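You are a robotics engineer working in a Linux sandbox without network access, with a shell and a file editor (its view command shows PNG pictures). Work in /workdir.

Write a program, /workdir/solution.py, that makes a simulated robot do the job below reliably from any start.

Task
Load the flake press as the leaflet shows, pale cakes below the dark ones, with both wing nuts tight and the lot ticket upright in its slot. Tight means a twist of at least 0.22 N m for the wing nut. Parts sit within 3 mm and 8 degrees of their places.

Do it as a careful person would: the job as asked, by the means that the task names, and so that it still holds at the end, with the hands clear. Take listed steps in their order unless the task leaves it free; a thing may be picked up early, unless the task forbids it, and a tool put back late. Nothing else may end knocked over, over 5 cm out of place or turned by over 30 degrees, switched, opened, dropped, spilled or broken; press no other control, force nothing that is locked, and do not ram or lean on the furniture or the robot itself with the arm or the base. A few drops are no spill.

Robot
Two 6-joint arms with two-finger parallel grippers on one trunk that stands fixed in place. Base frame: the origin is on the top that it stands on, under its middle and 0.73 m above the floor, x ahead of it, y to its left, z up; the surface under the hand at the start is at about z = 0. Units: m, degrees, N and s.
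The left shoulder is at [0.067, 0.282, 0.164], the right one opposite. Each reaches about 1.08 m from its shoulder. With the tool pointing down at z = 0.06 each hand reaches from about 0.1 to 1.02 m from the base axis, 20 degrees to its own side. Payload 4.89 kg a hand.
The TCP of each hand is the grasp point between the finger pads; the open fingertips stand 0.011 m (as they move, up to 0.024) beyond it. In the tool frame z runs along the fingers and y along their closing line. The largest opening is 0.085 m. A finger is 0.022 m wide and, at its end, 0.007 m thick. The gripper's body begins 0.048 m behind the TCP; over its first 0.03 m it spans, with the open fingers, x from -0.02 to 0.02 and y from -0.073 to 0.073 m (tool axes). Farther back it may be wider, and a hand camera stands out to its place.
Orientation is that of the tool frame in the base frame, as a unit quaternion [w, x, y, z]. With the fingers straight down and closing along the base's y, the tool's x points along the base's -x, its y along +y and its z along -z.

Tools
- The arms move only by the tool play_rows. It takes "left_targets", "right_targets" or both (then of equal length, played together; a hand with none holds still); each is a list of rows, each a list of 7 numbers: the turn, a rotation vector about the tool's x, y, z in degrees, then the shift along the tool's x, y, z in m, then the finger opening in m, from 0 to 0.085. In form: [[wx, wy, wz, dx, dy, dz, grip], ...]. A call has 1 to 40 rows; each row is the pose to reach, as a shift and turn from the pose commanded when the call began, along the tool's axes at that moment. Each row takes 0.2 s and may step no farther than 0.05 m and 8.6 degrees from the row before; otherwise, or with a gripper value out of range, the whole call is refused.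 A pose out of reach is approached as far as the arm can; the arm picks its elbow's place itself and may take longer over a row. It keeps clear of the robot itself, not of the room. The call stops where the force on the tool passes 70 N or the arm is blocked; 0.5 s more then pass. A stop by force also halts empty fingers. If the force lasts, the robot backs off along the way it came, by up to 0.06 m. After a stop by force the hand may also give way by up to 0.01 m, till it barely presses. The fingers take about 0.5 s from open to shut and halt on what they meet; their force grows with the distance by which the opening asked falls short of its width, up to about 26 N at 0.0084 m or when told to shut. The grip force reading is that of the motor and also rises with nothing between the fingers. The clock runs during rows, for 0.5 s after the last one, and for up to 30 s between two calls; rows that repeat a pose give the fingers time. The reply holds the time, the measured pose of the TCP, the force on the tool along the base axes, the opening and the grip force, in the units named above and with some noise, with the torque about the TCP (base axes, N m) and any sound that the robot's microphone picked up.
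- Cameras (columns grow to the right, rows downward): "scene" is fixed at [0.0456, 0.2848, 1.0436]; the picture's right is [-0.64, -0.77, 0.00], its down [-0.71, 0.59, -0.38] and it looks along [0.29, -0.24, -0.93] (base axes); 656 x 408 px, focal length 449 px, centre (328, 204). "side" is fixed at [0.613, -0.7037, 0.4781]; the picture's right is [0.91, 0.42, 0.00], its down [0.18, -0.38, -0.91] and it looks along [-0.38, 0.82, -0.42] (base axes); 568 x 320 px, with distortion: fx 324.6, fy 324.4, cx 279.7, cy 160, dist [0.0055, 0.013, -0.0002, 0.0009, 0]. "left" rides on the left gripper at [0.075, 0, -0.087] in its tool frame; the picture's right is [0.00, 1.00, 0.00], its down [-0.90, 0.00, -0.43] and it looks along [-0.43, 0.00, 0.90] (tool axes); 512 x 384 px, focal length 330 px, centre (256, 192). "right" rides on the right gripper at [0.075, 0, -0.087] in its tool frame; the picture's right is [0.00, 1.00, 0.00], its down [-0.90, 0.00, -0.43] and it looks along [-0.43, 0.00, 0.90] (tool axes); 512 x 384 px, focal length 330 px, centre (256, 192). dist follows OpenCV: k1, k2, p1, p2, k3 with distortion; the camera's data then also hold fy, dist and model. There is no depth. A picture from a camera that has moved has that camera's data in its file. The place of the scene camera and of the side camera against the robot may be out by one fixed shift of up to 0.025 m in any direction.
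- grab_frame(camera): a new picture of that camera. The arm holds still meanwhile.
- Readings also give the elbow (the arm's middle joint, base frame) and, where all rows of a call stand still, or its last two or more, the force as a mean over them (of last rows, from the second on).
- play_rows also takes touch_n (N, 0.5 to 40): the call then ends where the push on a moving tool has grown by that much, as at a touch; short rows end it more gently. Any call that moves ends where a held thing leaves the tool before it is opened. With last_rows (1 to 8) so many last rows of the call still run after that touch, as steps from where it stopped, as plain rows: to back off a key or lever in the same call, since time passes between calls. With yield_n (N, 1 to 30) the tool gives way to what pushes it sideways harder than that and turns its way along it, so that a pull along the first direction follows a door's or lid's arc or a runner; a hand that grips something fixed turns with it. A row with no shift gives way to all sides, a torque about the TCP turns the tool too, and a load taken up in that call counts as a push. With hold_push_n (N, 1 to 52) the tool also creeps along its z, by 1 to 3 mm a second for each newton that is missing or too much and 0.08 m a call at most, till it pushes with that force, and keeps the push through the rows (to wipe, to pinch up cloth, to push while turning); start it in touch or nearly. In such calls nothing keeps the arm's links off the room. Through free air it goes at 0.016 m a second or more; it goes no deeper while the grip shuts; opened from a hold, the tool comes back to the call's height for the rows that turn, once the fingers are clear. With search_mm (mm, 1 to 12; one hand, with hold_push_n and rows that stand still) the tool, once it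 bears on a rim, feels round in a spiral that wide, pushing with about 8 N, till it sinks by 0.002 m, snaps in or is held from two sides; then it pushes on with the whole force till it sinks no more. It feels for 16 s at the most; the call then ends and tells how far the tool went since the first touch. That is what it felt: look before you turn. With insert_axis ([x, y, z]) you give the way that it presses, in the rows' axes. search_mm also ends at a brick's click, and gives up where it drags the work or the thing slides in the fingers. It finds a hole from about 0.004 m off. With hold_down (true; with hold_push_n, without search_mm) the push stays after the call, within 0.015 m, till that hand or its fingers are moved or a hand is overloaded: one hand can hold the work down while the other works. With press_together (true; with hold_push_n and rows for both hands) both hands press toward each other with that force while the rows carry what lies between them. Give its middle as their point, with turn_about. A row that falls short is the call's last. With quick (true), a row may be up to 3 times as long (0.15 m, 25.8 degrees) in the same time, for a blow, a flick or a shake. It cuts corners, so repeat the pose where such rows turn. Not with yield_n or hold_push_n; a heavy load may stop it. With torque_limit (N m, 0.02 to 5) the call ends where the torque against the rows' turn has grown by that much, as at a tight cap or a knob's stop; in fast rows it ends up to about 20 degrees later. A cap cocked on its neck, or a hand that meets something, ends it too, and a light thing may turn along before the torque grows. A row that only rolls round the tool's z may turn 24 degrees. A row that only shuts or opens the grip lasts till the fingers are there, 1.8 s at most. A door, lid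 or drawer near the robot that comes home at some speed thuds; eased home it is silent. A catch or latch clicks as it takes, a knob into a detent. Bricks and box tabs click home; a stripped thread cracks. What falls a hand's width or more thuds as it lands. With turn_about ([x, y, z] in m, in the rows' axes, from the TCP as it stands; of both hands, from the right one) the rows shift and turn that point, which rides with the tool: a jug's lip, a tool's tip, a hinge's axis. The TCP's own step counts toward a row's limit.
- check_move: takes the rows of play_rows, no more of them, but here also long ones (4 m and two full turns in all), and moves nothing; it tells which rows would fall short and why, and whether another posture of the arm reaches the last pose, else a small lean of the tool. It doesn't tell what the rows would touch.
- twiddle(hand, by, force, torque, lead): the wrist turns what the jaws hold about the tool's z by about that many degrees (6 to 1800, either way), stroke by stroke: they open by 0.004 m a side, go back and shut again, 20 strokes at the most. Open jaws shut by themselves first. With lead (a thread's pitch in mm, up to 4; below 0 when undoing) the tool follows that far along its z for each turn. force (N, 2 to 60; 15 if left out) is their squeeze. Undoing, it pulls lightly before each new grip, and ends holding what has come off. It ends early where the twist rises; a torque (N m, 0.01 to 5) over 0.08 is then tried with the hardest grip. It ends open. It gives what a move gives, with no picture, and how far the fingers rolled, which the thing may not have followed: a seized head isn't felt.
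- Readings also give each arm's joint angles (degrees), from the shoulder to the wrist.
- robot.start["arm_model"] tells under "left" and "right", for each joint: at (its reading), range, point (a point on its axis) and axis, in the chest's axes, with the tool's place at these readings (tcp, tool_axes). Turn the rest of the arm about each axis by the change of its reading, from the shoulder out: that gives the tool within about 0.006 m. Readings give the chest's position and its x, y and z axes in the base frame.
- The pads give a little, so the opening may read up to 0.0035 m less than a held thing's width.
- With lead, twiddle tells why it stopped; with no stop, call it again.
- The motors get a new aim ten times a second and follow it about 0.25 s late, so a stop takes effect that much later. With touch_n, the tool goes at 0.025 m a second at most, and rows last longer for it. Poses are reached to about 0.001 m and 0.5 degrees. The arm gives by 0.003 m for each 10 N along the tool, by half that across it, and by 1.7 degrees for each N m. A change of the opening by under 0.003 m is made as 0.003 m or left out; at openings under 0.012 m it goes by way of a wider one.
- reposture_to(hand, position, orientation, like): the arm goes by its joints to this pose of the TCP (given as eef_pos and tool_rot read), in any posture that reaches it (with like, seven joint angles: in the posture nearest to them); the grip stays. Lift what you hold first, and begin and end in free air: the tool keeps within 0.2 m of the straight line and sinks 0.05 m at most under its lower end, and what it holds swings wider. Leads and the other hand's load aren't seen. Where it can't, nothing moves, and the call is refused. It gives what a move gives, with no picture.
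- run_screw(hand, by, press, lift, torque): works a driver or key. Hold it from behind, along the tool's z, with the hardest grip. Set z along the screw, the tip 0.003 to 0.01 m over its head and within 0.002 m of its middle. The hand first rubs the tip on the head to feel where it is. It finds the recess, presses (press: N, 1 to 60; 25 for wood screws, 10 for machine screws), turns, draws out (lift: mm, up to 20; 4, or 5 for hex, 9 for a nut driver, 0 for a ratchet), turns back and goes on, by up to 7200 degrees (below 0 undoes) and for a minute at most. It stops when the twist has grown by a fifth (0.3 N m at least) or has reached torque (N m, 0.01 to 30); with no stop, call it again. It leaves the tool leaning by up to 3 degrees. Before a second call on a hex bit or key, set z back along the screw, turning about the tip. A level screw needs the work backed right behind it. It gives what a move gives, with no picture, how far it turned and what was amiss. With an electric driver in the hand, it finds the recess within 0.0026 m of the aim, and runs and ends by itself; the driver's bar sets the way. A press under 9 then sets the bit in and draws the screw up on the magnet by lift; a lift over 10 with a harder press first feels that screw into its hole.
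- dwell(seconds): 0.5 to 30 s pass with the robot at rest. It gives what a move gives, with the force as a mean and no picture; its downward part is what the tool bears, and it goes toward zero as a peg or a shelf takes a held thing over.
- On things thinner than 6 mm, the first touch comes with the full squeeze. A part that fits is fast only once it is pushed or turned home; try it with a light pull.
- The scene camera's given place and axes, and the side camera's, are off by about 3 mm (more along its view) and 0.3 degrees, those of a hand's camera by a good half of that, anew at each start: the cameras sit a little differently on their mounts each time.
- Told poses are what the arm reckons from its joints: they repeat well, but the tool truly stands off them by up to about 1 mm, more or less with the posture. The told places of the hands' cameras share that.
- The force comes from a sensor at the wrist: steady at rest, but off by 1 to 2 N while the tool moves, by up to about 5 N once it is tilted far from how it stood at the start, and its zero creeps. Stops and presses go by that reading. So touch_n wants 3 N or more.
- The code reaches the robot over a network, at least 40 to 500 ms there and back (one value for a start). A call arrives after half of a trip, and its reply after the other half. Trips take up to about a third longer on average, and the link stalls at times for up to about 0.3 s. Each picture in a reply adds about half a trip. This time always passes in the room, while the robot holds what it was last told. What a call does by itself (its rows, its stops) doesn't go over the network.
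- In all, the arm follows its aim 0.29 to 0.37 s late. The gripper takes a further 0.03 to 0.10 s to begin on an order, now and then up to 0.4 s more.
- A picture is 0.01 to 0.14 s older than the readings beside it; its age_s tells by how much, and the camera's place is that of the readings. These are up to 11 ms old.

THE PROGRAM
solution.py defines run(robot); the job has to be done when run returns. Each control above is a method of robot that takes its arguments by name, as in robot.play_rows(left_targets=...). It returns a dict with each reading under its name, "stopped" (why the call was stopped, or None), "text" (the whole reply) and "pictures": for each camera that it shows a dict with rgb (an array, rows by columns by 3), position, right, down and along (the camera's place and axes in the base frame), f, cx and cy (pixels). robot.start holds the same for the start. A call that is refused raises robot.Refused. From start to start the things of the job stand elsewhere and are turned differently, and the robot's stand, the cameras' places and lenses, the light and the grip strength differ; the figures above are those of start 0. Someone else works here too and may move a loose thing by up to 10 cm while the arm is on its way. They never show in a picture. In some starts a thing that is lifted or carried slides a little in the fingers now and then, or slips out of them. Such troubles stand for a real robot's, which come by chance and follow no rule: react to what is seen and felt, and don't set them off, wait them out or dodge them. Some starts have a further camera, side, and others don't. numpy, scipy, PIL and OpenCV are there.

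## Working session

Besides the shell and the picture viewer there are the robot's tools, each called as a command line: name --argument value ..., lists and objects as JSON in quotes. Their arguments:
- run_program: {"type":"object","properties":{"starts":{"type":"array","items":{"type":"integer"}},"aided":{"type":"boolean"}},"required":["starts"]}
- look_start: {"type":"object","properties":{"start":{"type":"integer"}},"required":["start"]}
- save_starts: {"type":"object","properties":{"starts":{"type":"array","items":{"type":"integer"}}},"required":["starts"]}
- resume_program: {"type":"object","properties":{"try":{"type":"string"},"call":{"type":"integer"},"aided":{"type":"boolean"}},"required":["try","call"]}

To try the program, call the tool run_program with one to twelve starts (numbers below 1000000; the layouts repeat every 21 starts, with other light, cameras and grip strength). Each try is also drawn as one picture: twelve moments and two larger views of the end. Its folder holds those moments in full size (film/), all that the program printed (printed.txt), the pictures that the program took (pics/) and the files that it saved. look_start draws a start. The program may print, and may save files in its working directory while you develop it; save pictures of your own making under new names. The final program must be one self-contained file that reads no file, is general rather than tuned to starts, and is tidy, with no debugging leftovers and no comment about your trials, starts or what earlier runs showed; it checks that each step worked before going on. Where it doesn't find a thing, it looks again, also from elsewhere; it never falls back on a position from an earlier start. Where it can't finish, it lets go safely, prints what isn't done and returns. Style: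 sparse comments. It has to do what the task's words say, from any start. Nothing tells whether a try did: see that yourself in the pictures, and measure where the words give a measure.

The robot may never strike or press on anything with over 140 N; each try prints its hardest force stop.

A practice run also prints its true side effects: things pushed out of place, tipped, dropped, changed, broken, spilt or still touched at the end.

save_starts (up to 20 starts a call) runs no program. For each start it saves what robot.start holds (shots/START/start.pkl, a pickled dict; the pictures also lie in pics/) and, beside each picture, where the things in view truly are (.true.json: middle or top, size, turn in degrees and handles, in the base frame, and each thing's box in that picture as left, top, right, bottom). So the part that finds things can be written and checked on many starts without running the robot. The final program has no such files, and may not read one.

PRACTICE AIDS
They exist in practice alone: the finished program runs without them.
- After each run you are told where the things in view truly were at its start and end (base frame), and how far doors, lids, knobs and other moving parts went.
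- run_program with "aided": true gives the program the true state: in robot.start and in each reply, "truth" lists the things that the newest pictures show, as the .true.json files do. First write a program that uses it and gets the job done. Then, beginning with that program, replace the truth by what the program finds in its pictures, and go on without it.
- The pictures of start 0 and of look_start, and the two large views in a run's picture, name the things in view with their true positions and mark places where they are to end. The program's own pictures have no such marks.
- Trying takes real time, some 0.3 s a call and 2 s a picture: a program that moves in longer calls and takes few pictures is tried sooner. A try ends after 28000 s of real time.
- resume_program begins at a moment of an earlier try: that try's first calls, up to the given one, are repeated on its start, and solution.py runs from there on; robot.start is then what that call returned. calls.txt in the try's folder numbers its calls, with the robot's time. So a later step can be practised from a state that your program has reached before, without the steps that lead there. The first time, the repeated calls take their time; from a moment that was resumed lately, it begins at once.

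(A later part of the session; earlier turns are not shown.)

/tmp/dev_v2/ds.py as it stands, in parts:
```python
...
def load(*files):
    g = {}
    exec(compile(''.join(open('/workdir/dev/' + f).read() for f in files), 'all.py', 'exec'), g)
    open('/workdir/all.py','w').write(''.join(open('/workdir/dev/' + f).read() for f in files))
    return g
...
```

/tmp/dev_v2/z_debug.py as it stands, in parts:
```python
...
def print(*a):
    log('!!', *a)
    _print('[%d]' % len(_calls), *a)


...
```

run_program --starts '[600009,600010,600011,600012,600013,600014,600015,600016,600017,600018,600019,600020]'

```text
start 600009: the program ran to its end; ended at 1940 s after 978 calls; force stops 0; side effects: none; picture: runs/060_start600009/film.png
truly, at the start (base frame, m): press bed middle [0.319, 0.088, 0.065], turned 3.0 degrees; pale leaf cake middle [0.223, 0.422, 0.019], turned -90.0 degrees; dark leaf cake middle [0.301, 0.452, 0.019], turned -8.0 degrees; parting plate middle [0.314, -0.037, 0.023], turned -94.0 degrees; follower block middle [0.397, 0.45, 0.025], turned -90.0 degrees; die spring middle [0.272, 0.265, 0.024], turned 178.0 degrees; pale leaf cake middle [0.195, 0.313, 0.018], turned 137.0 degrees; dark leaf cake middle [0.315, 0.365, 0.019], turned -85.0 degrees; parting plate middle [0.308, -0.121, 0.023], turned -94.0 degrees; follower block middle [0.428, 0.314, 0.025], turned -41.0 degrees; die spring middle [0.365, 0.287, 0.024], turned 90.0 degrees; yoke bar middle [0.404, -0.117, 0.017], turned -72.0 degrees; lot ticket middle [0.306, -0.186, 0.036], turned 176.0 degrees; wing nut middle [0.231, -0.131, 0.022], turned 124.0 degrees; wing nut middle [0.213, -0.184, 0.022], turned -47.0 degrees; flake press leaflet middle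 [0.612, 0.111, 0.133], turned -90.0 degrees
truly, at the end (base frame, m): press bed middle [0.319, 0.088, 0.065], turned 3.0 degrees; pale leaf cake middle [0.354, 0.09, 0.026], turned 3.0 degrees; dark leaf cake middle [0.354, 0.089, 0.047], turned -87.0 degrees; parting plate middle [0.282, 0.087, 0.036], turned -87.0 degrees; follower block middle [0.355, 0.089, 0.069], turned -87.0 degrees; die spring middle [0.23, 0.083, 0.108], turned 135.0 degrees; pale leaf cake middle [0.282, 0.086, 0.026], turned -87.0 degrees; dark leaf cake middle [0.283, 0.086, 0.047], turned -87.0 degrees; parting plate middle [0.354, 0.09, 0.036], turned -177.0 degrees; follower block middle [0.283, 0.086, 0.069], turned -87.0 degrees; die spring middle [0.407, 0.092, 0.108], turned 56.0 degrees; yoke bar middle [0.318, 0.089, 0.089], turned -177.0 degrees; lot ticket middle [0.32, 0.051, 0.043], turned -177.0 degrees; wing nut middle [0.23, 0.084, 0.131], turned -70.0 degrees; wing nut middle [0.407, 0.093, 0.131], turned -173.0 degrees; filter flannel middle [0.425, -0.353, 0.02], its own corners [[0.413, -0.358, 0.001], [0.348, -0.44, 0.01], [0.378, -0.441, 0.041], [0.548, -0.291, 0.001]], 26% lying open
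Setback: the pale cake has slipped out of the fingers.
Setback: the dark cake is not where it was seen.
Setback: the wing nut has slipped out of the fingers.
The press is loaded.

start 600010: the program ran to its end; ended at 1513 s after 844 calls; force stops 0; side effects: none; picture: runs/060_start600010/film.png
truly, at the start (base frame, m): press bed middle [0.315, -0.015, 0.065], turned -90.0 degrees; pale leaf cake middle [0.209, 0.293, 0.019], turned 145.0 degrees; dark leaf cake middle [0.315, 0.3, 0.019], turned -95.0 degrees; parting plate middle [0.317, -0.192, 0.023], turned -91.0 degrees; follower block middle [0.409, 0.319, 0.025], turned -179.0 degrees; die spring middle [0.454, 0.133, 0.009], turned -89.0 degrees; pale leaf cake middle [0.233, 0.215, 0.019], turned -85.0 degrees; dark leaf cake middle [0.315, 0.215, 0.019], turned -85.0 degrees; parting plate middle [0.316, -0.277, 0.023], turned -91.0 degrees; follower block middle [0.385, 0.192, 0.025], turned -165.0 degrees; die spring middle [0.218, 0.148, 0.024], turned 145.0 degrees; yoke bar middle [0.404, -0.258, 0.017], turned -91.0 degrees; lot ticket middle [0.318, -0.342, 0.036], turned 179.0 degrees; wing nut middle [0.213, -0.202, 0.022], turned 11.0 degrees; wing nut middle [0.225, -0.275, 0.022], turned -137.0 degrees; flake press leaflet middle [0.579, 0.102, 0.133], turned -89.0 degrees
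truly, at the end (base frame, m): press bed middle [0.315, -0.015, 0.065], turned -90.0 degrees; pale leaf cake middle [0.315, -0.051, 0.026], turned -90.0 degrees; dark leaf cake middle [0.315, -0.051, 0.047], turned 179.0 degrees; parting plate middle [0.315, -0.051, 0.036], turned -1.0 degrees; follower block middle [0.315, -0.051, 0.069], turned 90.0 degrees; die spring middle [0.317, 0.074, 0.108], turned -74.0 degrees; pale leaf cake middle [0.316, 0.021, 0.026], turned 180.0 degrees; dark leaf cake middle [0.315, 0.021, 0.047], turned 179.0 degrees; parting plate middle [0.316, 0.02, 0.036], turned -91.0 degrees; follower block middle [0.316, 0.021, 0.069], turned 89.0 degrees; die spring middle [0.315, -0.104, 0.108], turned 137.0 degrees; yoke bar middle [0.316, -0.015, 0.089], turned -90.0 degrees; lot ticket middle [0.277, -0.015, 0.043], turned -90.0 degrees; wing nut middle [0.316, 0.074, 0.131], turned 62.0 degrees; wing nut middle [0.314, -0.104, 0.131], turned 3.0 degrees; filter flannel middle [0.425, -0.503, 0.02], its own corners [[0.413, -0.508, 0.001], [0.348, -0.59, 0.01], [0.378, -0.591, 0.041], [0.547, -0.441, 0.001]], 26% lying open
The press is loaded.

start 600011: the program ran to its end; ended at 1541 s after 853 calls; force stops 0; side effects: none; picture: runs/060_start600011/film.png
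truly, at the start (base frame, m): press bed middle [0.355, -0.043, 0.065], turned 17.0 degrees; pale leaf cake middle [0.233, 0.3, 0.019], turned -95.0 degrees; dark leaf cake middle [0.202, 0.113, 0.019], turned -77.0 degrees; parting plate middle [0.312, -0.185, 0.023], turned -90.0 degrees; follower block middle [0.397, 0.3, 0.025], turned -90.0 degrees; die spring middle [0.292, 0.128, 0.024], turned -77.0 degrees; pale leaf cake middle [0.233, 0.215, 0.019], turned -85.0 degrees; dark leaf cake middle [0.309, 0.307, 0.019], turned 66.0 degrees; parting plate middle [0.312, -0.27, 0.023], turned -90.0 degrees; follower block middle [0.414, 0.221, 0.025], turned -167.0 degrees; die spring middle [0.367, 0.155, 0.024], turned 57.0 degrees; yoke bar middle [0.412, -0.286, 0.017], turned -99.0 degrees; lot ticket middle [0.315, -0.335, 0.036], turned 180.0 degrees; wing nut middle [0.233, -0.19, 0.022], turned 90.0 degrees; wing nut middle [0.251, -0.282, 0.022], turned -38.0 degrees; flake press leaflet middle [0.608, 0.013, 0.133], turned -92.0 degrees
truly, at the end (base frame, m): press bed middle [0.355, -0.044, 0.065], turned 17.0 degrees; pale leaf cake middle [0.32, -0.054, 0.026], turned -73.0 degrees; dark leaf cake middle [0.321, -0.054, 0.047], turned 17.0 degrees; parting plate middle [0.32, -0.055, 0.036], turned -73.0 degrees; follower block middle [0.389, -0.033, 0.069], turned -73.0 degrees; die spring middle [0.44, -0.017, 0.108], turned -95.0 degrees; pale leaf cake middle [0.39, -0.033, 0.026], turned 107.0 degrees; dark leaf cake middle [0.39, -0.034, 0.047], turned 107.0 degrees; parting plate middle [0.39, -0.033, 0.036], turned -163.0 degrees; follower block middle [0.32, -0.054, 0.069], turned -163.0 degrees; die spring middle [0.27, -0.07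, 0.108], turned 19.0 degrees; yoke bar middle [0.354, -0.044, 0.089], turned -163.0 degrees; lot ticket middle [0.366, -0.08, 0.043], turned -163.0 degrees; wing nut middle [0.27, -0.07, 0.131], turned 82.0 degrees; wing nut middle [0.44, -0.018, 0.131], turned -14.0 degrees; filter flannel middle [0.425, -0.503, 0.02], its own corners [[0.413, -0.508, 0.001], [0.348, -0.59, 0.01], [0.378, -0.591, 0.041], [0.547, -0.441, 0.001]], 26% lying open
Setback: the pale cake has been moved.
The press is loaded.

start 600012: the program ran to its end; ended at 1493 s after 848 calls; force stops 0; side effects: none; picture: runs/060_start600012/film.png
truly, at the start (base frame, m): press bed middle [0.279, 0.089, 0.065], turned -25.0 degrees; pale leaf cake middle [0.233, 0.4, 0.019], turned -95.0 degrees; dark leaf cake middle [0.315, 0.4, 0.019], turned -95.0 degrees; parting plate middle [0.312, -0.085, 0.023], turned -90.0 degrees; follower block middle [0.412, 0.4, 0.025], turned 1.0 degrees; die spring middle [0.236, 0.253, 0.024], turned 8.0 degrees; pale leaf cake middle [0.196, 0.327, 0.018], turned 27.0 degrees; dark leaf cake middle [0.315, 0.315, 0.019], turned -85.0 degrees; parting plate middle [0.312, -0.17, 0.023], turned -90.0 degrees; follower block middle [0.419, 0.24, 0.025], turned 105.0 degrees; die spring middle [0.32, 0.222, 0.024], turned -129.0 degrees; yoke bar middle [0.422, -0.193, 0.017], turned 109.0 degrees; lot ticket middle [0.315, -0.235, 0.036], turned -180.0 degrees; wing nut middle [0.233, -0.09, 0.022], turned 90.0 degrees; wing nut middle [0.177, -0.186, 0.007], turned 88.0 degrees; flake press leaflet middle [0.587, 0.046, 0.133], turned -91.0 degrees
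truly, at the end (base frame, m): press bed middle [0.279, 0.088, 0.065], turned -25.0 degrees; pale leaf cake middle [0.246, 0.103, 0.026], turned -115.0 degrees; dark leaf cake middle [0.312, 0.073, 0.047], turned -115.0 degrees; parting plate middle [0.247, 0.103, 0.036], turned -116.0 degrees; follower block middle [0.312, 0.073, 0.069], turned -25.0 degrees; die spring middle [0.36, 0.05, 0.108], turned -19.0 degrees; pale leaf cake middle [0.312, 0.072, 0.026], turned -25.0 degrees; dark leaf cake middle [0.246, 0.103, 0.047], turned -115.0 degrees; parting plate middle [0.312, 0.072, 0.036], turned 155.0 degrees; follower block middle [0.247, 0.103, 0.069], turned 65.0 degrees; die spring middle [0.199, 0.127, 0.108], turned -153.0 degrees; yoke bar middle [0.279, 0.087, 0.089], turned 155.0 degrees; lot ticket middle [0.263, 0.054, 0.043], turned 155.0 degrees; wing nut middle [0.36, 0.05, 0.131], turned -174.0 degrees; wing nut middle [0.199, 0.125, 0.131], turned 134.0 degrees; filter flannel middle [0.425, -0.403, 0.02], its own corners [[0.413, -0.408, 0.001], [0.348, -0.49, 0.01], [0.378, -0.491, 0.041], [0.548, -0.341, 0.001]], 26% lying open
The press is loaded.

start 600013: the program ran to its end; ended at 1557 s after 936 calls; force stops 0; side effects: none; picture: runs/060_start600013/film.png
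truly, at the start (base frame, m): press bed middle [0.315, -0.027, 0.065], turned -14.0 degrees; pale leaf cake middle [0.196, 0.306, 0.018], turned -69.0 degrees; dark leaf cake middle [0.202, 0.139, 0.019], turned -130.0 degrees; parting plate middle [0.312, -0.185, 0.023], turned -90.0 degrees; follower block middle [0.44, 0.242, 0.023], turned -56.0 degrees; die spring middle [0.299, 0.13, 0.024], turned -152.0 degrees; pale leaf cake middle [0.352, 0.31, 0.019], turned -102.0 degrees; dark leaf cake middle [0.315, 0.215, 0.019], turned -85.0 degrees; parting plate middle [0.312, -0.27, 0.023], turned -90.0 degrees; follower block middle [0.424, 0.151, 0.025], turned -61.0 degrees; die spring middle [0.224, 0.213, 0.024], turned 79.0 degrees; yoke bar middle [0.4, -0.25, 0.017], turned -90.0 degrees; lot ticket middle [0.315, -0.335, 0.036], turned 180.0 degrees; wing nut middle [0.266, -0.343, 0.022], turned -17.0 degrees; wing nut middle [0.225, -0.192, 0.022], turned -91.0 degrees; flake press leaflet middle [0.604, 0.054, 0.133], turned -90.0 degrees
truly, at the end (base frame, m): press bed middle [0.314, -0.029, 0.065], turned -14.0 degrees; pale leaf cake middle [0.349, -0.038, 0.026], turned 166.0 degrees; dark leaf cake middle [0.28, -0.021, 0.047], turned -104.0 degrees; parting plate middle [0.279, -0.02, 0.036], turned -104.0 degrees; follower block middle [0.35, -0.037, 0.069], turned -104.0 degrees; die spring middle [0.401, -0.05, 0.108], turned -164.0 degrees; pale leaf cake middle [0.28, -0.02, 0.026], turned -104.0 degrees; dark leaf cake middle [0.35, -0.038, 0.047], turned -104.0 degrees; parting plate middle [0.349, -0.038, 0.036], turned 166.0 degrees; follower block middle [0.279, -0.02, 0.069], turned -14.0 degrees; die spring middle [0.228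, -0.007, 0.108], turned 54.0 degrees; yoke bar middle [0.314, -0.029, 0.089], turned 166.0 degrees; lot ticket middle [0.305, -0.066, 0.043], turned 166.0 degrees; wing nut middle [0.401, -0.05, 0.131], turned 160.0 degrees; wing nut middle [0.228, -0.007, 0.131], turned -87.0 degrees; filter flannel middle [0.425, -0.503, 0.02], its own corners [[0.413, -0.508, 0.001], [0.348, -0.59, 0.01], [0.378, -0.591, 0.041], [0.548, -0.441, 0.001]], 26% lying open
Setback: the follower block is not where it was seen.
Setback: the lot ticket has slipped out of the fingers.
The press is loaded.

start 600014: the program ran to its end; ended at 1247 s after 785 calls; force stops 0; side effects: none; picture: runs/060_start600014/film.png
truly, at the start (base frame, m): press bed middle [0.335, -0.021, 0.065], turned 32.0 degrees; pale leaf cake middle [0.233, 0.319, 0.019], turned 114.0 degrees; dark leaf cake middle [0.315, 0.3, 0.019], turned -95.0 degrees; parting plate middle [0.312, -0.185, 0.023], turned -90.0 degrees; follower block middle [0.397, 0.3, 0.025], turned -90.0 degrees; die spring middle [0.22, 0.122, 0.024], turned -151.0 degrees; pale leaf cake middle [0.222, 0.218, 0.019], turned -118.0 degrees; dark leaf cake middle [0.315, 0.215, 0.019], turned -85.0 degrees; parting plate middle [0.312, -0.27, 0.023], turned -90.0 degrees; follower block middle [0.428, 0.223, 0.025], turned 167.0 degrees; die spring middle [0.386, 0.133, 0.024], turned 3.0 degrees; yoke bar middle [0.4, -0.25, 0.017], turned -90.0 degrees; lot ticket middle [0.315, -0.335, 0.036], turned 180.0 degrees; wing nut middle [0.21, -0.205, 0.022], turned 175.0 degrees; wing nut middle [0.215, -0.249, 0.022], turned 53.0 degrees; filter flannel middle [0.425, -0.503, 0.02], its own corners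 [[0.413, -0.508, 0.001], [0.348, -0.59, 0.01], [0.378, -0.591, 0.041], [0.547, -0.441, 0.001]], 26% lying open
truly, at the end (base frame, m): press bed middle [0.335, -0.022, 0.065], turned 31.0 degrees; pale leaf cake middle [0.305, -0.041, 0.026], turned -149.0 degrees; dark leaf cake middle [0.366, -0.004, 0.047], turned -59.0 degrees; parting plate middle [0.304, -0.04, 0.036], turned -59.0 degrees; follower block middle [0.366, -0.003, 0.069], turned -59.0 degrees; die spring middle [0.258, -0.067, 0.108], turned -178.0 degrees; pale leaf cake middle [0.366, -0.003, 0.026], turned 121.0 degrees; dark leaf cake middle [0.305, -0.041, 0.047], turned -59.0 degrees; parting plate middle [0.366, -0.003, 0.036], turned -149.0 degrees; follower block middle [0.305, -0.041, 0.069], turned -149.0 degrees; die spring middle [0.41, 0.025, 0.108], turned -1.0 degrees; yoke bar middle [0.335, -0.021, 0.089], turned -149.0 degrees; lot ticket middle [0.355, -0.054, 0.043], turned -149.0 degrees; wing nut middle [0.411, 0.025, 0.131], turned -5.0 degrees; wing nut middle [0.259, -0.068, 0.131], turned 105.0 degrees; filter flannel middle [0.425, -0.503, 0.02], its own corners [[0.413, -0.508, 0.001], [0.348, -0.59, 0.01], [0.378, -0.591, 0.041], [0.547, -0.441, 0.001]], 26% lying open
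The press is loaded.

start 600015: the program ran to its end; ended at 1749 s after 1049 calls; force stops 0; side effects: none; picture: runs/060_start600015/film.png
truly, at the start (base frame, m): press bed middle [0.275, -0.016, 0.065], turned 157.0 degrees; pale leaf cake middle [0.205, 0.318, 0.019], turned -15.0 degrees; dark leaf cake middle [0.315, 0.3, 0.019], turned -95.0 degrees; parting plate middle [0.312, -0.185, 0.023], turned -90.0 degrees; follower block middle [0.397, 0.3, 0.025], turned -90.0 degrees; die spring middle [0.326, 0.152, 0.024], turned 75.0 degrees; pale leaf cake middle [0.202, 0.164, 0.019], turned 135.0 degrees; dark leaf cake middle [0.315, 0.215, 0.019], turned -85.0 degrees; parting plate middle [0.312, -0.27, 0.023], turned -90.0 degrees; follower block middle [0.397, 0.215, 0.025], turned -90.0 degrees; die spring middle [0.217, 0.231, 0.024], turned 151.0 degrees; yoke bar middle [0.4, -0.25, 0.017], turned -90.0 degrees; lot ticket middle [0.315, -0.335, 0.036], turned 180.0 degrees; wing nut middle [0.233, -0.19, 0.022], turned 90.0 degrees; wing nut middle [0.237, -0.322, 0.022], turned -39.0 degrees; flake press leaflet middle [0.594, 0.049, 0.133], turned -85.0 degrees
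truly, at the end (base frame, m): press bed middle [0.274, -0.018, 0.065], turned 157.0 degrees; pale leaf cake middle [0.241, -0.004, 0.026], turned 157.0 degrees; dark leaf cake middle [0.308, -0.032, 0.047], turned -113.0 degrees; parting plate middle [0.241, -0.004, 0.036], turned -113.0 degrees; follower block middle [0.308, -0.033, 0.069], turned -113.0 degrees; die spring middle [0.193, 0.016, 0.108], turned 44.0 degrees; pale leaf cake middle [0.308, -0.032, 0.026], turned -23.0 degrees; dark leaf cake middle [0.241, -0.005, 0.047], turned -113.0 degrees; parting plate middle [0.308, -0.032, 0.036], turned 157.0 degrees; follower block middle [0.242, -0.005, 0.069], turned -113.0 degrees; die spring middle [0.357, -0.053, 0.108], turned 134.0 degrees; yoke bar middle [0.274, -0.019, 0.089], turned 157.0 degrees; lot ticket middle [0.289, 0.017, 0.043], turned -23.0 degrees; wing nut middle [0.192, 0.016, 0.131], turned -178.0 degrees; wing nut middle [0.356, -0.052, 0.131], turned 121.0 degrees; filter flannel middle [0.425, -0.503, 0.02], its own corners [[0.413, -0.508, 0.001], [0.348, -0.59, 0.01], [0.378, -0.591, 0.041], [0.548, -0.441, 0.001]], 26% lying open
Setback: the pale cake has slipped out of the fingers.
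Setback: the wing nut has slipped out of the fingers.
Setback: the wing nut has slipped out of the fingers.
Setback: the lot ticket has slipped out of the fingers.
The press is loaded.

start 600016: the program ran to its end; ended at 1544 s after 869 calls; force stops 0; side effects: none; picture: runs/060_start600016/film.png
truly, at the start (base frame, m): press bed middle [0.357, 0.109, 0.065], turned 176.0 degrees; pale leaf cake middle [0.316, 0.304, 0.019], turned -18.0 degrees; dark leaf cake middle [0.336, 0.4, 0.019], turned 130.0 degrees; parting plate middle [0.312, -0.085, 0.023], turned -90.0 degrees; follower block middle [0.428, 0.392, 0.025], turned -11.0 degrees; die spring middle [0.399, 0.244, 0.024], turned -144.0 degrees; pale leaf cake middle [0.204, 0.22, 0.019], turned 148.0 degrees; dark leaf cake middle [0.228, 0.311, 0.019], turned 22.0 degrees; parting plate middle [0.312, -0.17, 0.023], turned -90.0 degrees; follower block middle [0.397, 0.315, 0.025], turned -90.0 degrees; die spring middle [0.326, 0.187, 0.009], turned -179.0 degrees; yoke bar middle [0.428, -0.177, 0.017], turned 87.0 degrees; lot ticket middle [0.315, -0.235, 0.036], turned -180.0 degrees; wing nut middle [0.255, -0.106, 0.022], turned -98.0 degrees; wing nut middle [0.374, -0.238, 0.022], turned 52.0 degrees; flake press leaflet middle [0.583, 0.082, 0.133], turned -91.0 degrees
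truly, at the end (base frame, m): press bed middle [0.357, 0.109, 0.065], turned 176.0 degrees; pale leaf cake middle [0.321, 0.112, 0.026], turned -5.0 degrees; dark leaf cake middle [0.393, 0.106, 0.047], turned 85.0 degrees; parting plate middle [0.321, 0.112, 0.036], turned -94.0 degrees; follower block middle [0.393, 0.106, 0.069], turned -4.0 degrees; die spring middle [0.269, 0.116, 0.107], turned -176.0 degrees; pale leaf cake middle [0.392, 0.106, 0.026], turned 85.0 degrees; dark leaf cake middle [0.321, 0.111, 0.047], turned 85.0 degrees; parting plate middle [0.393, 0.107, 0.036], turned 176.0 degrees; follower block middle [0.321, 0.111, 0.069], turned -95.0 degrees; die spring middle [0.446, 0.102, 0.108], turned 11.0 degrees; yoke bar middle [0.357, 0.109, 0.089], turned -4.0 degrees; lot ticket middle [0.359, 0.146, 0.043], turned 175.0 degrees; wing nut middle [0.445, 0.102, 0.131], turned -17.0 degrees; wing nut middle [0.268, 0.116, 0.131], turned 103.0 degrees; filter flannel middle [0.425, -0.403, 0.02], its own corners [[0.413, -0.408, 0.001], [0.348, -0.49, 0.01], [0.378, -0.491, 0.041], [0.548, -0.341, 0.001]], 26% lying open
Setback: the die spring has been moved.
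The press is loaded.

start 600017: the program ran to its end; ended at 1523 s after 825 calls; force stops 0; side effects: none; picture: runs/060_start600017/film.png
truly, at the start (base frame, m): press bed middle [0.263, -0.002, 0.065], turned -26.0 degrees; pale leaf cake middle [0.219, 0.334, 0.019], turned -150.0 degrees; dark leaf cake middle [0.312, 0.311, 0.019], turned -94.0 degrees; parting plate middle [0.312, -0.185, 0.023], turned -90.0 degrees; follower block middle [0.422, 0.307, 0.025], turned -159.0 degrees; die spring middle [0.227, 0.152, 0.024], turned 155.0 degrees; pale leaf cake middle [0.236, 0.259, 0.019], turned -2.0 degrees; dark leaf cake middle [0.313, 0.226, 0.019], turned -84.0 degrees; parting plate middle [0.312, -0.27, 0.023], turned -90.0 degrees; follower block middle [0.319, 0.151, 0.025], turned 126.0 degrees; die spring middle [0.392, 0.165, 0.024], turned 12.0 degrees; yoke bar middle [0.436, -0.193, 0.015], turned 98.0 degrees; lot ticket middle [0.315, -0.335, 0.036], turned 180.0 degrees; wing nut middle [0.23, -0.308, 0.022], turned 125.0 degrees; wing nut middle [0.219, -0.25, 0.022], turned 18.0 degrees; filter flannel middle [0.425, -0.503, 0.02], its own corners [[0.413, -0.508, 0.001], [0.348, -0.59, 0.01], [0.378, -0.591, 0.041], [0.547, -0.441, 0.001]], 26% lying open
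truly, at the end (base frame, m): press bed middle [0.263, -0.003, 0.065], turned -26.0 degrees; pale leaf cake middle [0.231, 0.013, 0.026], turned -116.0 degrees; dark leaf cake middle [0.295, -0.019, 0.047], turned -117.0 degrees; parting plate middle [0.231, 0.013, 0.036], turned -116.0 degrees; follower block middle [0.295, -0.019, 0.069], turned 154.0 degrees; die spring middle [0.342, -0.041, 0.108], turned 151.0 degrees; pale leaf cake middle [0.295, -0.019, 0.026], turned 154.0 degrees; dark leaf cake middle [0.231, 0.013, 0.047], turned -27.0 degrees; parting plate middle [0.295, -0.019, 0.036], turned 154.0 degrees; follower block middle [0.231, 0.013, 0.069], turned 153.0 degrees; die spring middle [0.182, 0.037, 0.108], turned -23.0 degrees; yoke bar middle [0.262, -0.002, 0.089], turned 154.0 degrees; lot ticket middle [0.246, -0.036, 0.043], turned 153.0 degrees; wing nut middle [0.343, -0.042, 0.131], turned -2.0 degrees; wing nut middle [0.183, 0.037, 0.131], turned 112.0 degrees; filter flannel middle [0.425, -0.503, 0.02], its own corners [[0.413, -0.508, 0.001], [0.348, -0.59, 0.01], [0.378, -0.591, 0.041], [0.547, -0.441, 0.001]], 26% lying open
The press is loaded.

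start 600018: the program ran to its end; ended at 1511 s after 921 calls; force stops 0; side effects: none; picture: runs/060_start600018/film.png
truly, at the start (base frame, m): press bed middle [0.338, -0.063, 0.065], turned -90.0 degrees; pale leaf cake middle [0.218, 0.241, 0.019], turned 0.0 degrees; dark leaf cake middle [0.315, 0.25, 0.019], turned -95.0 degrees; parting plate middle [0.312, -0.235, 0.023], turned -90.0 degrees; follower block middle [0.44, 0.24, 0.022], turned 103.0 degrees; die spring middle [0.282, 0.069, 0.024], turned 80.0 degrees; pale leaf cake middle [0.234, 0.146, 0.019], turned 110.0 degrees; dark leaf cake middle [0.328, 0.176, 0.019], turned -57.0 degrees; parting plate middle [0.312, -0.32, 0.023], turned -90.0 degrees; follower block middle [0.422, 0.117, 0.025], turned -144.0 degrees; die spring middle [0.334, 0.093, 0.024], turned 27.0 degrees; yoke bar middle [0.4, -0.3, 0.017], turned -90.0 degrees; lot ticket middle [0.315, -0.385, 0.036], turned 180.0 degrees; wing nut middle [0.203, -0.385, 0.022], turned 66.0 degrees; wing nut middle [0.171, -0.312, 0.007], turned -87.0 degrees; flake press leaflet middle [0.585, -0.094, 0.133], turned -91.0 degrees
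truly, at the end (base frame, m): press bed middle [0.338, -0.063, 0.065], turned -89.0 degrees; pale leaf cake middle [0.338, -0.026, 0.026], turned -89.0 degrees; dark leaf cake middle [0.338, -0.098, 0.047], turned -89.0 degrees; parting plate middle [0.338, -0.1, 0.036], turned 1.0 degrees; follower block middle [0.339, -0.099, 0.069], turned 1.0 degrees; die spring middle [0.34, -0.152, 0.108], turned 74.0 degrees; pale leaf cake middle [0.339, -0.099, 0.026], turned -90.0 degrees; dark leaf cake middle [0.337, -0.027, 0.047], turned -90.0 degrees; parting plate middle [0.337, -0.028, 0.036], turned 91.0 degrees; follower block middle [0.337, -0.027, 0.069], turned -180.0 degrees; die spring middle [0.338, 0.026, 0.108], turned 19.0 degrees; yoke bar middle [0.338, -0.064, 0.089], turned 91.0 degrees; lot ticket middle [0.3, -0.064, 0.043], turned -89.0 degrees; wing nut middle [0.337, 0.026, 0.131], turned -84.0 degrees; wing nut middle [0.338, -0.152, 0.131], turned 81.0 degrees; filter flannel middle [0.425, -0.553, 0.02], its own corners [[0.413, -0.558, 0.001], [0.348, -0.64, 0.01], [0.378, -0.641, 0.041], [0.548, -0.491, 0.001]], 26% lying open
Setback: the yoke bar has been moved.
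The press is loaded.

start 600019: the program ran to its end; ended at 1549 s after 941 calls; force stops 0; side effects: none; picture: runs/060_start600019/film.png
truly, at the start (base frame, m): press bed middle [0.327, 0.074, 0.065], turned 20.0 degrees; pale leaf cake middle [0.205, 0.394, 0.019], turned -30.0 degrees; dark leaf cake middle [0.3, 0.38, 0.019], turned 158.0 degrees; parting plate middle [0.312, -0.085, 0.023], turned -90.0 degrees; follower block middle [0.415, 0.37, 0.025], turned -58.0 degrees; die spring middle [0.244, 0.187, 0.009], turned 0.0 degrees; pale leaf cake middle [0.206, 0.276, 0.019], turned -12.0 degrees; dark leaf cake middle [0.338, 0.273, 0.019], turned -88.0 degrees; parting plate middle [0.312, -0.17, 0.023], turned -90.0 degrees; follower block middle [0.444, 0.212, 0.021], turned 0.0 degrees; die spring middle [0.285, 0.264, 0.024], turned -21.0 degrees; yoke bar middle [0.4, -0.15, 0.017], turned -90.0 degrees; lot ticket middle [0.315, -0.235, 0.036], turned 180.0 degrees; wing nut middle [0.217, -0.086, 0.022], turned -130.0 degrees; wing nut middle [0.254, -0.242, 0.022], turned -89.0 degrees; flake press leaflet middle [0.595, 0.057, 0.133], turned -87.0 degrees
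truly, at the end (base frame, m): press bed middle [0.327, 0.073, 0.065], turned 20.0 degrees; pale leaf cake middle [0.36, 0.085, 0.026], turned -160.0 degrees; dark leaf cake middle [0.362, 0.085, 0.047], turned -160.0 degrees; parting plate middle [0.294, 0.06, 0.036], turned -70.0 degrees; follower block middle [0.361, 0.085, 0.069], turned -70.0 degrees; die spring middle [0.244, 0.042, 0.108], turned -167.0 degrees; pale leaf cake middle [0.293, 0.06, 0.026], turned 20.0 degrees; dark leaf cake middle [0.294, 0.06, 0.047], turned -70.0 degrees; parting plate middle [0.36, 0.086, 0.036], turned -160.0 degrees; follower block middle [0.293, 0.06, 0.069], turned 19.0 degrees; die spring middle [0.411, 0.103, 0.108], turned -34.0 degrees; yoke bar middle [0.326, 0.073, 0.089], turned -160.0 degrees; lot ticket middle [0.34, 0.037, 0.043], turned -160.0 degrees; wing nut middle [0.411, 0.104, 0.131], turned 6.0 degrees; wing nut middle [0.244, 0.042, 0.131], turned 86.0 degrees; filter flannel middle [0.425, -0.403, 0.02], its own corners [[0.413, -0.408, 0.001], [0.348, -0.49, 0.01], [0.378, -0.491, 0.041], [0.548, -0.341, 0.001]], 26% lying open
Setback: the dark cake has been moved.
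The press is loaded.

start 600020: the program ran to its end; ended at 1681 s after 867 calls; force stops 0; side effects: none; picture: runs/060_start600020/film.png
truly, at the start (base frame, m): press bed middle [0.284, 0.095, 0.065], turned 173.0 degrees; pale leaf cake middle [0.226, 0.404, 0.019], turned -93.0 degrees; dark leaf cake middle [0.308, 0.408, 0.019], turned -93.0 degrees; parting plate middle [0.312, -0.071, 0.023], turned -88.0 degrees; follower block middle [0.386, 0.429, 0.025], turned -52.0 degrees; die spring middle [0.342, 0.27, 0.024], turned -81.0 degrees; pale leaf cake middle [0.192, 0.276, 0.018], turned 153.0 degrees; dark leaf cake middle [0.312, 0.323, 0.019], turned -83.0 degrees; parting plate middle [0.314, -0.155, 0.023], turned -88.0 degrees; follower block middle [0.441, 0.265, 0.022], turned 92.0 degrees; die spring middle [0.367, 0.31, 0.024], turned 35.0 degrees; yoke bar middle [0.402, -0.133, 0.017], turned -88.0 degrees; lot ticket middle [0.319, -0.22, 0.036], turned -178.0 degrees; wing nut middle [0.259, -0.043, 0.022], turned 78.0 degrees; wing nut middle [0.177, -0.175, 0.007], turned -86.0 degrees; cake board middle [0.311, 0.333, 0.006], turned -88.0 degrees
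truly, at the end (base frame, m): press bed middle [0.284, 0.094, 0.065], turned 173.0 degrees; pale leaf cake middle [0.249, 0.099, 0.026], turned -97.0 degrees; dark leaf cake middle [0.32, 0.09, 0.047], turned -97.0 degrees; parting plate middle [0.248, 0.099, 0.036], turned -97.0 degrees; follower block middle [0.32, 0.09, 0.069], turned -97.0 degrees; die spring middle [0.372, 0.083, 0.108], turned -112.0 degrees; pale leaf cake middle [0.32, 0.09, 0.026], turned -7.0 degrees; dark leaf cake middle [0.248, 0.099, 0.047], turned -97.0 degrees; parting plate middle [0.319, 0.091, 0.036], turned 173.0 degrees; follower block middle [0.249, 0.099, 0.069], turned 83.0 degrees; die spring middle [0.196, 0.106, 0.107], turned -13.0 degrees; yoke bar middle [0.285, 0.095, 0.089], turned 173.0 degrees; lot ticket middle [0.288, 0.132, 0.043], turned 173.0 degrees; wing nut middle [0.195, 0.105, 0.131], turned 144.0 degrees; wing nut middle [0.372, 0.083, 0.131], turned -144.0 degrees; filter flannel middle [0.425, -0.403, 0.02], its own corners [[0.413, -0.408, 0.001], [0.348, -0.49, 0.01], [0.378, -0.491, 0.041], [0.548, -0.341, 0.001]], 26% lying open
The press is loaded.
```

```bash
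cd /workdir; python3 - <<'E'
import os,cv2,numpy as np,json
T={'060_start600013':(0.305,-0.066,0.05),'060_start600015':(0.289,0.017,0.05),'060_start600014':(0.355,-0.054,0.05)}
rows=[]
for run,p in T.items():
    d='runs/%s/pics/'%run
    fs=sorted([f for f in os.listdir(d) if f.endswith('.png')],key=lambda f:int(f.split('_')[0]))[-3:]
    ims=[]
    for f in fs:
        c=json.load(open(d+f[:-4]+'.json')); im=cv2.imread(d+f)
        v=np.array(p)-c['position']; z=v@c['along']; u=int(c['cx']+c['f']*(v@c['right'])/z); w=int(c['cy']+c['f']*(v@c['down'])/z)
        im=np.pad(im,((70,70),(70,70),(0,0)))[w:w+140,u:u+140]
        im=cv2.resize(im,(380,380),interpolation=cv2.INTER_CUBIC); cv2.putText(im,run[-6:]+' '+f[:-4],(2,16),0,0.55,(255,255,0),1); ims.append(im)
    rows.append(np.hstack(ims))
cv2.imwrite('/tmp/m.png',np.vstack(rows))
E
```

```text
(no output)
```

View /tmp/m.png

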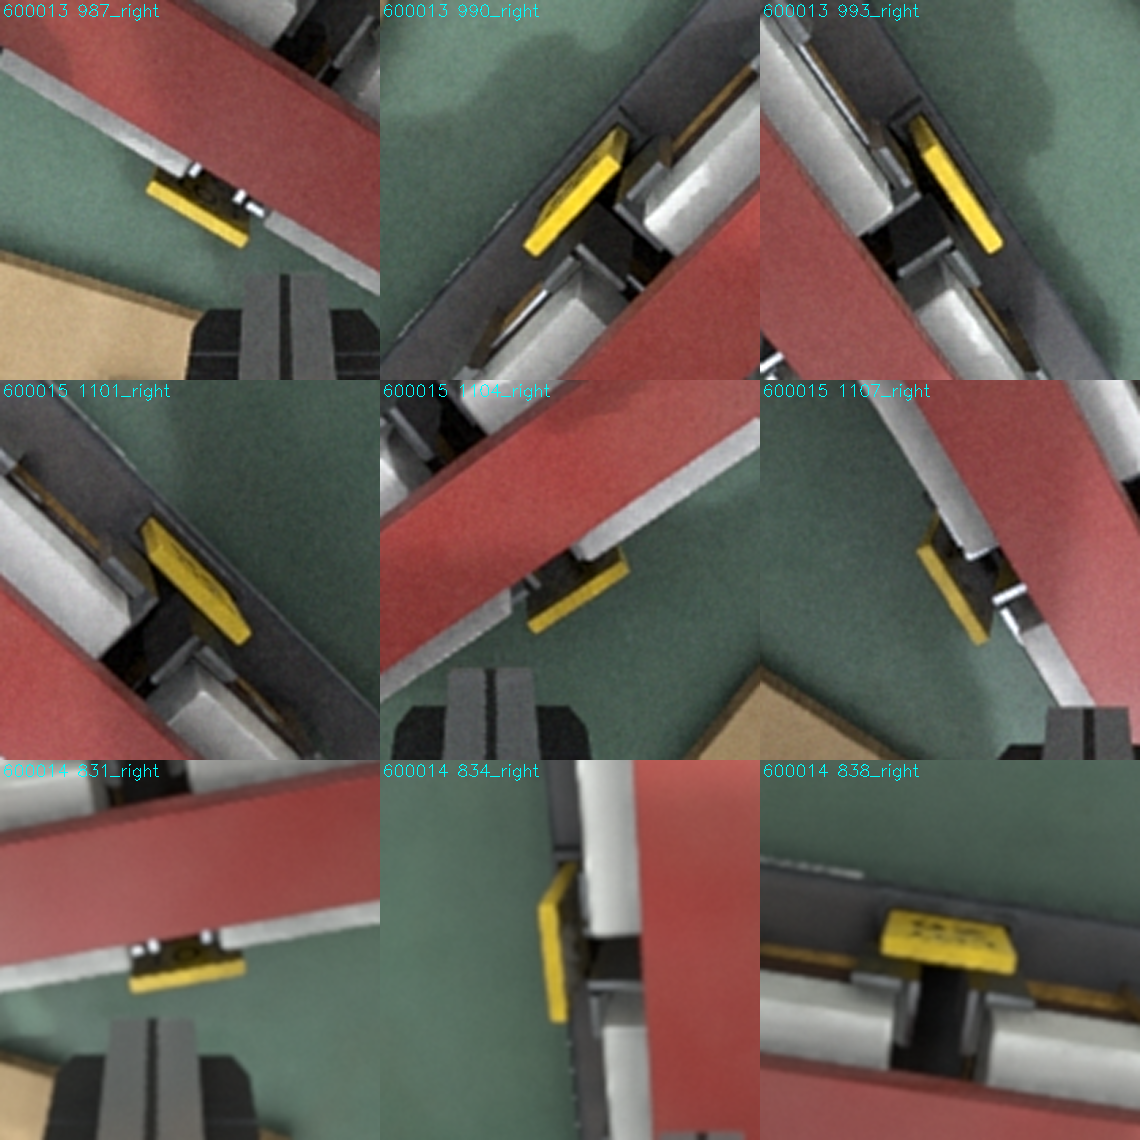

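```bash
cd /workdir; tail -n 5 runs/060_start600013/calls.txt runs/060_start600015/calls.txt; cat > solution.py <<'E'
def run(robot):
    for cam in ('right', 'scene'):
        for t in robot.grab_frame(camera=cam).get('truth') or []:
            if 'tilt' in t and cam == 'scene' or 'ticket' in t.get('name', ''):
                print(t['name'], t.get('centre'), 'tilt', t.get('tilt'))
E
```

```text
==> runs/060_start600013/calls.txt <==
932 1547.5 s check_move
933 1551.3 s play_rows
934 1551.4 s grab_frame
935 1552.1 s check_move
936 1556.7 s play_rows

==> runs/060_start600015/calls.txt <==
1045 1739.5 s check_move
1046 1743.3 s play_rows
1047 1743.4 s grab_frame
1048 1744.1 s check_move
1049 1748.7 s play_rows
```

resume_program --try "060_start600015" --call 1049 --aided true

```text
start 600015: the program ran to its end; ended at 1749 s after 2 calls; force stops 0; side effects: none; picture: runs/061_start600015/film.png
truly, at the start (base frame, m): press bed middle [0.275, -0.016, 0.065], turned 157.0 degrees; pale leaf cake middle [0.205, 0.318, 0.019], turned -15.0 degrees; dark leaf cake middle [0.315, 0.3, 0.019], turned -95.0 degrees; parting plate middle [0.312, -0.185, 0.023], turned -90.0 degrees; follower block middle [0.397, 0.3, 0.025], turned -90.0 degrees; die spring middle [0.326, 0.152, 0.024], turned 75.0 degrees; pale leaf cake middle [0.202, 0.164, 0.019], turned 135.0 degrees; dark leaf cake middle [0.315, 0.215, 0.019], turned -85.0 degrees; parting plate middle [0.312, -0.27, 0.023], turned -90.0 degrees; follower block middle [0.397, 0.215, 0.025], turned -90.0 degrees; die spring middle [0.217, 0.231, 0.024], turned 151.0 degrees; yoke bar middle [0.4, -0.25, 0.017], turned -90.0 degrees; lot ticket middle [0.315, -0.335, 0.036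], turned 180.0 degrees; wing nut middle [0.233, -0.19, 0.022], turned 90.0 degrees; wing nut middle [0.237, -0.322, 0.022], turned -39.0 degrees; flake press leaflet middle [0.594, 0.049, 0.133], turned -85.0 degrees
truly, at the end (base frame, m): press bed middle [0.274, -0.018, 0.065], turned 157.0 degrees; pale leaf cake middle [0.241, -0.004, 0.026], turned 157.0 degrees; dark leaf cake middle [0.308, -0.032, 0.047], turned -113.0 degrees; parting plate middle [0.241, -0.004, 0.036], turned -113.0 degrees; follower block middle [0.308, -0.033, 0.069], turned -113.0 degrees; die spring middle [0.193, 0.016, 0.108], turned 44.0 degrees; pale leaf cake middle [0.308, -0.032, 0.026], turned -23.0 degrees; dark leaf cake middle [0.241, -0.005, 0.047], turned -113.0 degrees; parting plate middle [0.308, -0.032, 0.036], turned 157.0 degrees; follower block middle [0.242, -0.005, 0.069], turned -113.0 degrees; die spring middle [0.357, -0.053, 0.108], turned 134.0 degrees; yoke bar middle [0.274, -0.019, 0.089], turned 157.0 degrees; lot ticket middle [0.289, 0.017, 0.043], turned -23.0 degrees; wing nut middle [0.192, 0.016, 0.131], turned -178.0 degrees; wing nut middle [0.356, -0.052, 0.131], turned 121.0 degrees; filter flannel middle [0.425, -0.503, 0.02], its own corners [[0.413, -0.508, 0.001], [0.348, -0.59, 0.01], [0.378, -0.591, 0.041], [0.548, -0.441, 0.001]], 26% lying open
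lot ticket [0.289, 0.017, 0.043] tilt 0
press bed [0.274, -0.018, 0.065] tilt 0
pale leaf cake [0.241, -0.004, 0.026] tilt 180
dark leaf cake [0.308, -0.032, 0.047] tilt 0
parting plate [0.241, -0.004, 0.036] tilt 0
follower block [0.308, -0.033, 0.069] tilt 0
die spring [0.193, 0.016, 0.108] tilt 0
pale leaf cake [0.308, -0.032, 0.026] tilt 0
dark leaf cake [0.241, -0.005, 0.047] tilt 0
parting plate [0.308, -0.032, 0.036] tilt 0
follower block [0.242, -0.005, 0.069] tilt 0
die spring [0.357, -0.053, 0.108] tilt 0
yoke bar [0.274, -0.019, 0.089] tilt 0
lot ticket [0.289, 0.017, 0.043] tilt 0
wing nut [0.192, 0.016, 0.131] tilt 0
wing nut [0.356, -0.052, 0.131] tilt 0
```

resume_program --try "060_start600013" --call 936 --aided true

```text
start 600013: the program ran to its end; ended at 1557 s after 2 calls; force stops 0; side effects: none; picture: runs/062_start600013/film.png
truly, at the start (base frame, m): press bed middle [0.315, -0.027, 0.065], turned -14.0 degrees; pale leaf cake middle [0.196, 0.306, 0.018], turned -69.0 degrees; dark leaf cake middle [0.202, 0.139, 0.019], turned -130.0 degrees; parting plate middle [0.312, -0.185, 0.023], turned -90.0 degrees; follower block middle [0.44, 0.242, 0.023], turned -56.0 degrees; die spring middle [0.299, 0.13, 0.024], turned -152.0 degrees; pale leaf cake middle [0.352, 0.31, 0.019], turned -102.0 degrees; dark leaf cake middle [0.315, 0.215, 0.019], turned -85.0 degrees; parting plate middle [0.312, -0.27, 0.023], turned -90.0 degrees; follower block middle [0.424, 0.151, 0.025], turned -61.0 degrees; die spring middle [0.224, 0.213, 0.024], turned 79.0 degrees; yoke bar middle [0.4, -0.25, 0.017], turned -90.0 degrees; lot ticket middle [0.315, -0.335, 0.036], turned 180.0 degrees; wing nut middle [0.266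, -0.343, 0.022], turned -17.0 degrees; wing nut middle [0.225, -0.192, 0.022], turned -91.0 degrees; flake press leaflet middle [0.604, 0.054, 0.133], turned -90.0 degrees
truly, at the end (base frame, m): press bed middle [0.314, -0.029, 0.065], turned -14.0 degrees; pale leaf cake middle [0.349, -0.038, 0.026], turned 166.0 degrees; dark leaf cake middle [0.28, -0.021, 0.047], turned -104.0 degrees; parting plate middle [0.279, -0.02, 0.036], turned -104.0 degrees; follower block middle [0.35, -0.037, 0.069], turned -104.0 degrees; die spring middle [0.401, -0.05, 0.108], turned -164.0 degrees; pale leaf cake middle [0.28, -0.02, 0.026], turned -104.0 degrees; dark leaf cake middle [0.35, -0.038, 0.047], turned -104.0 degrees; parting plate middle [0.349, -0.038, 0.036], turned 166.0 degrees; follower block middle [0.279, -0.02, 0.069], turned -14.0 degrees; die spring middle [0.228, -0.007, 0.108], turned 54.0 degrees; yoke bar middle [0.314, -0.029, 0.089], turned 166.0 degrees; lot ticket middle [0.305, -0.066, 0.043], turned 166.0 degrees; wing nut middle [0.401, -0.05, 0.131], turned 160.0 degrees; wing nut middle [0.228, -0.007, 0.131], turned -87.0 degrees; filter flannel middle [0.425, -0.503, 0.02], its own corners [[0.413, -0.508, 0.001], [0.348, -0.59, 0.01], [0.378, -0.591, 0.041], [0.548, -0.441, 0.001]], 26% lying open
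lot ticket [0.305, -0.066, 0.043] tilt 0
press bed [0.314, -0.029, 0.065] tilt 0
pale leaf cake [0.349, -0.038, 0.026] tilt 0
dark leaf cake [0.28, -0.021, 0.047] tilt 0
parting plate [0.279, -0.02, 0.036] tilt 0
follower block [0.35, -0.037, 0.069] tilt 0
die spring [0.401, -0.05, 0.108] tilt 0
pale leaf cake [0.28, -0.02, 0.026] tilt 0
dark leaf cake [0.35, -0.038, 0.047] tilt 0
parting plate [0.349, -0.038, 0.036] tilt 0
follower block [0.279, -0.02, 0.069] tilt 0
die spring [0.228, -0.007, 0.108] tilt 0
yoke bar [0.314, -0.029, 0.089] tilt 0
lot ticket [0.305, -0.066, 0.043] tilt 0
wing nut [0.401, -0.05, 0.131] tilt 0
wing nut [0.228, -0.007, 0.131] tilt 0
```

```bash
cd /workdir; cp /tmp/final_v3.py solution.py; cmp solution.py /tmp/final_v3.py && echo restored
```

```text
restored
```

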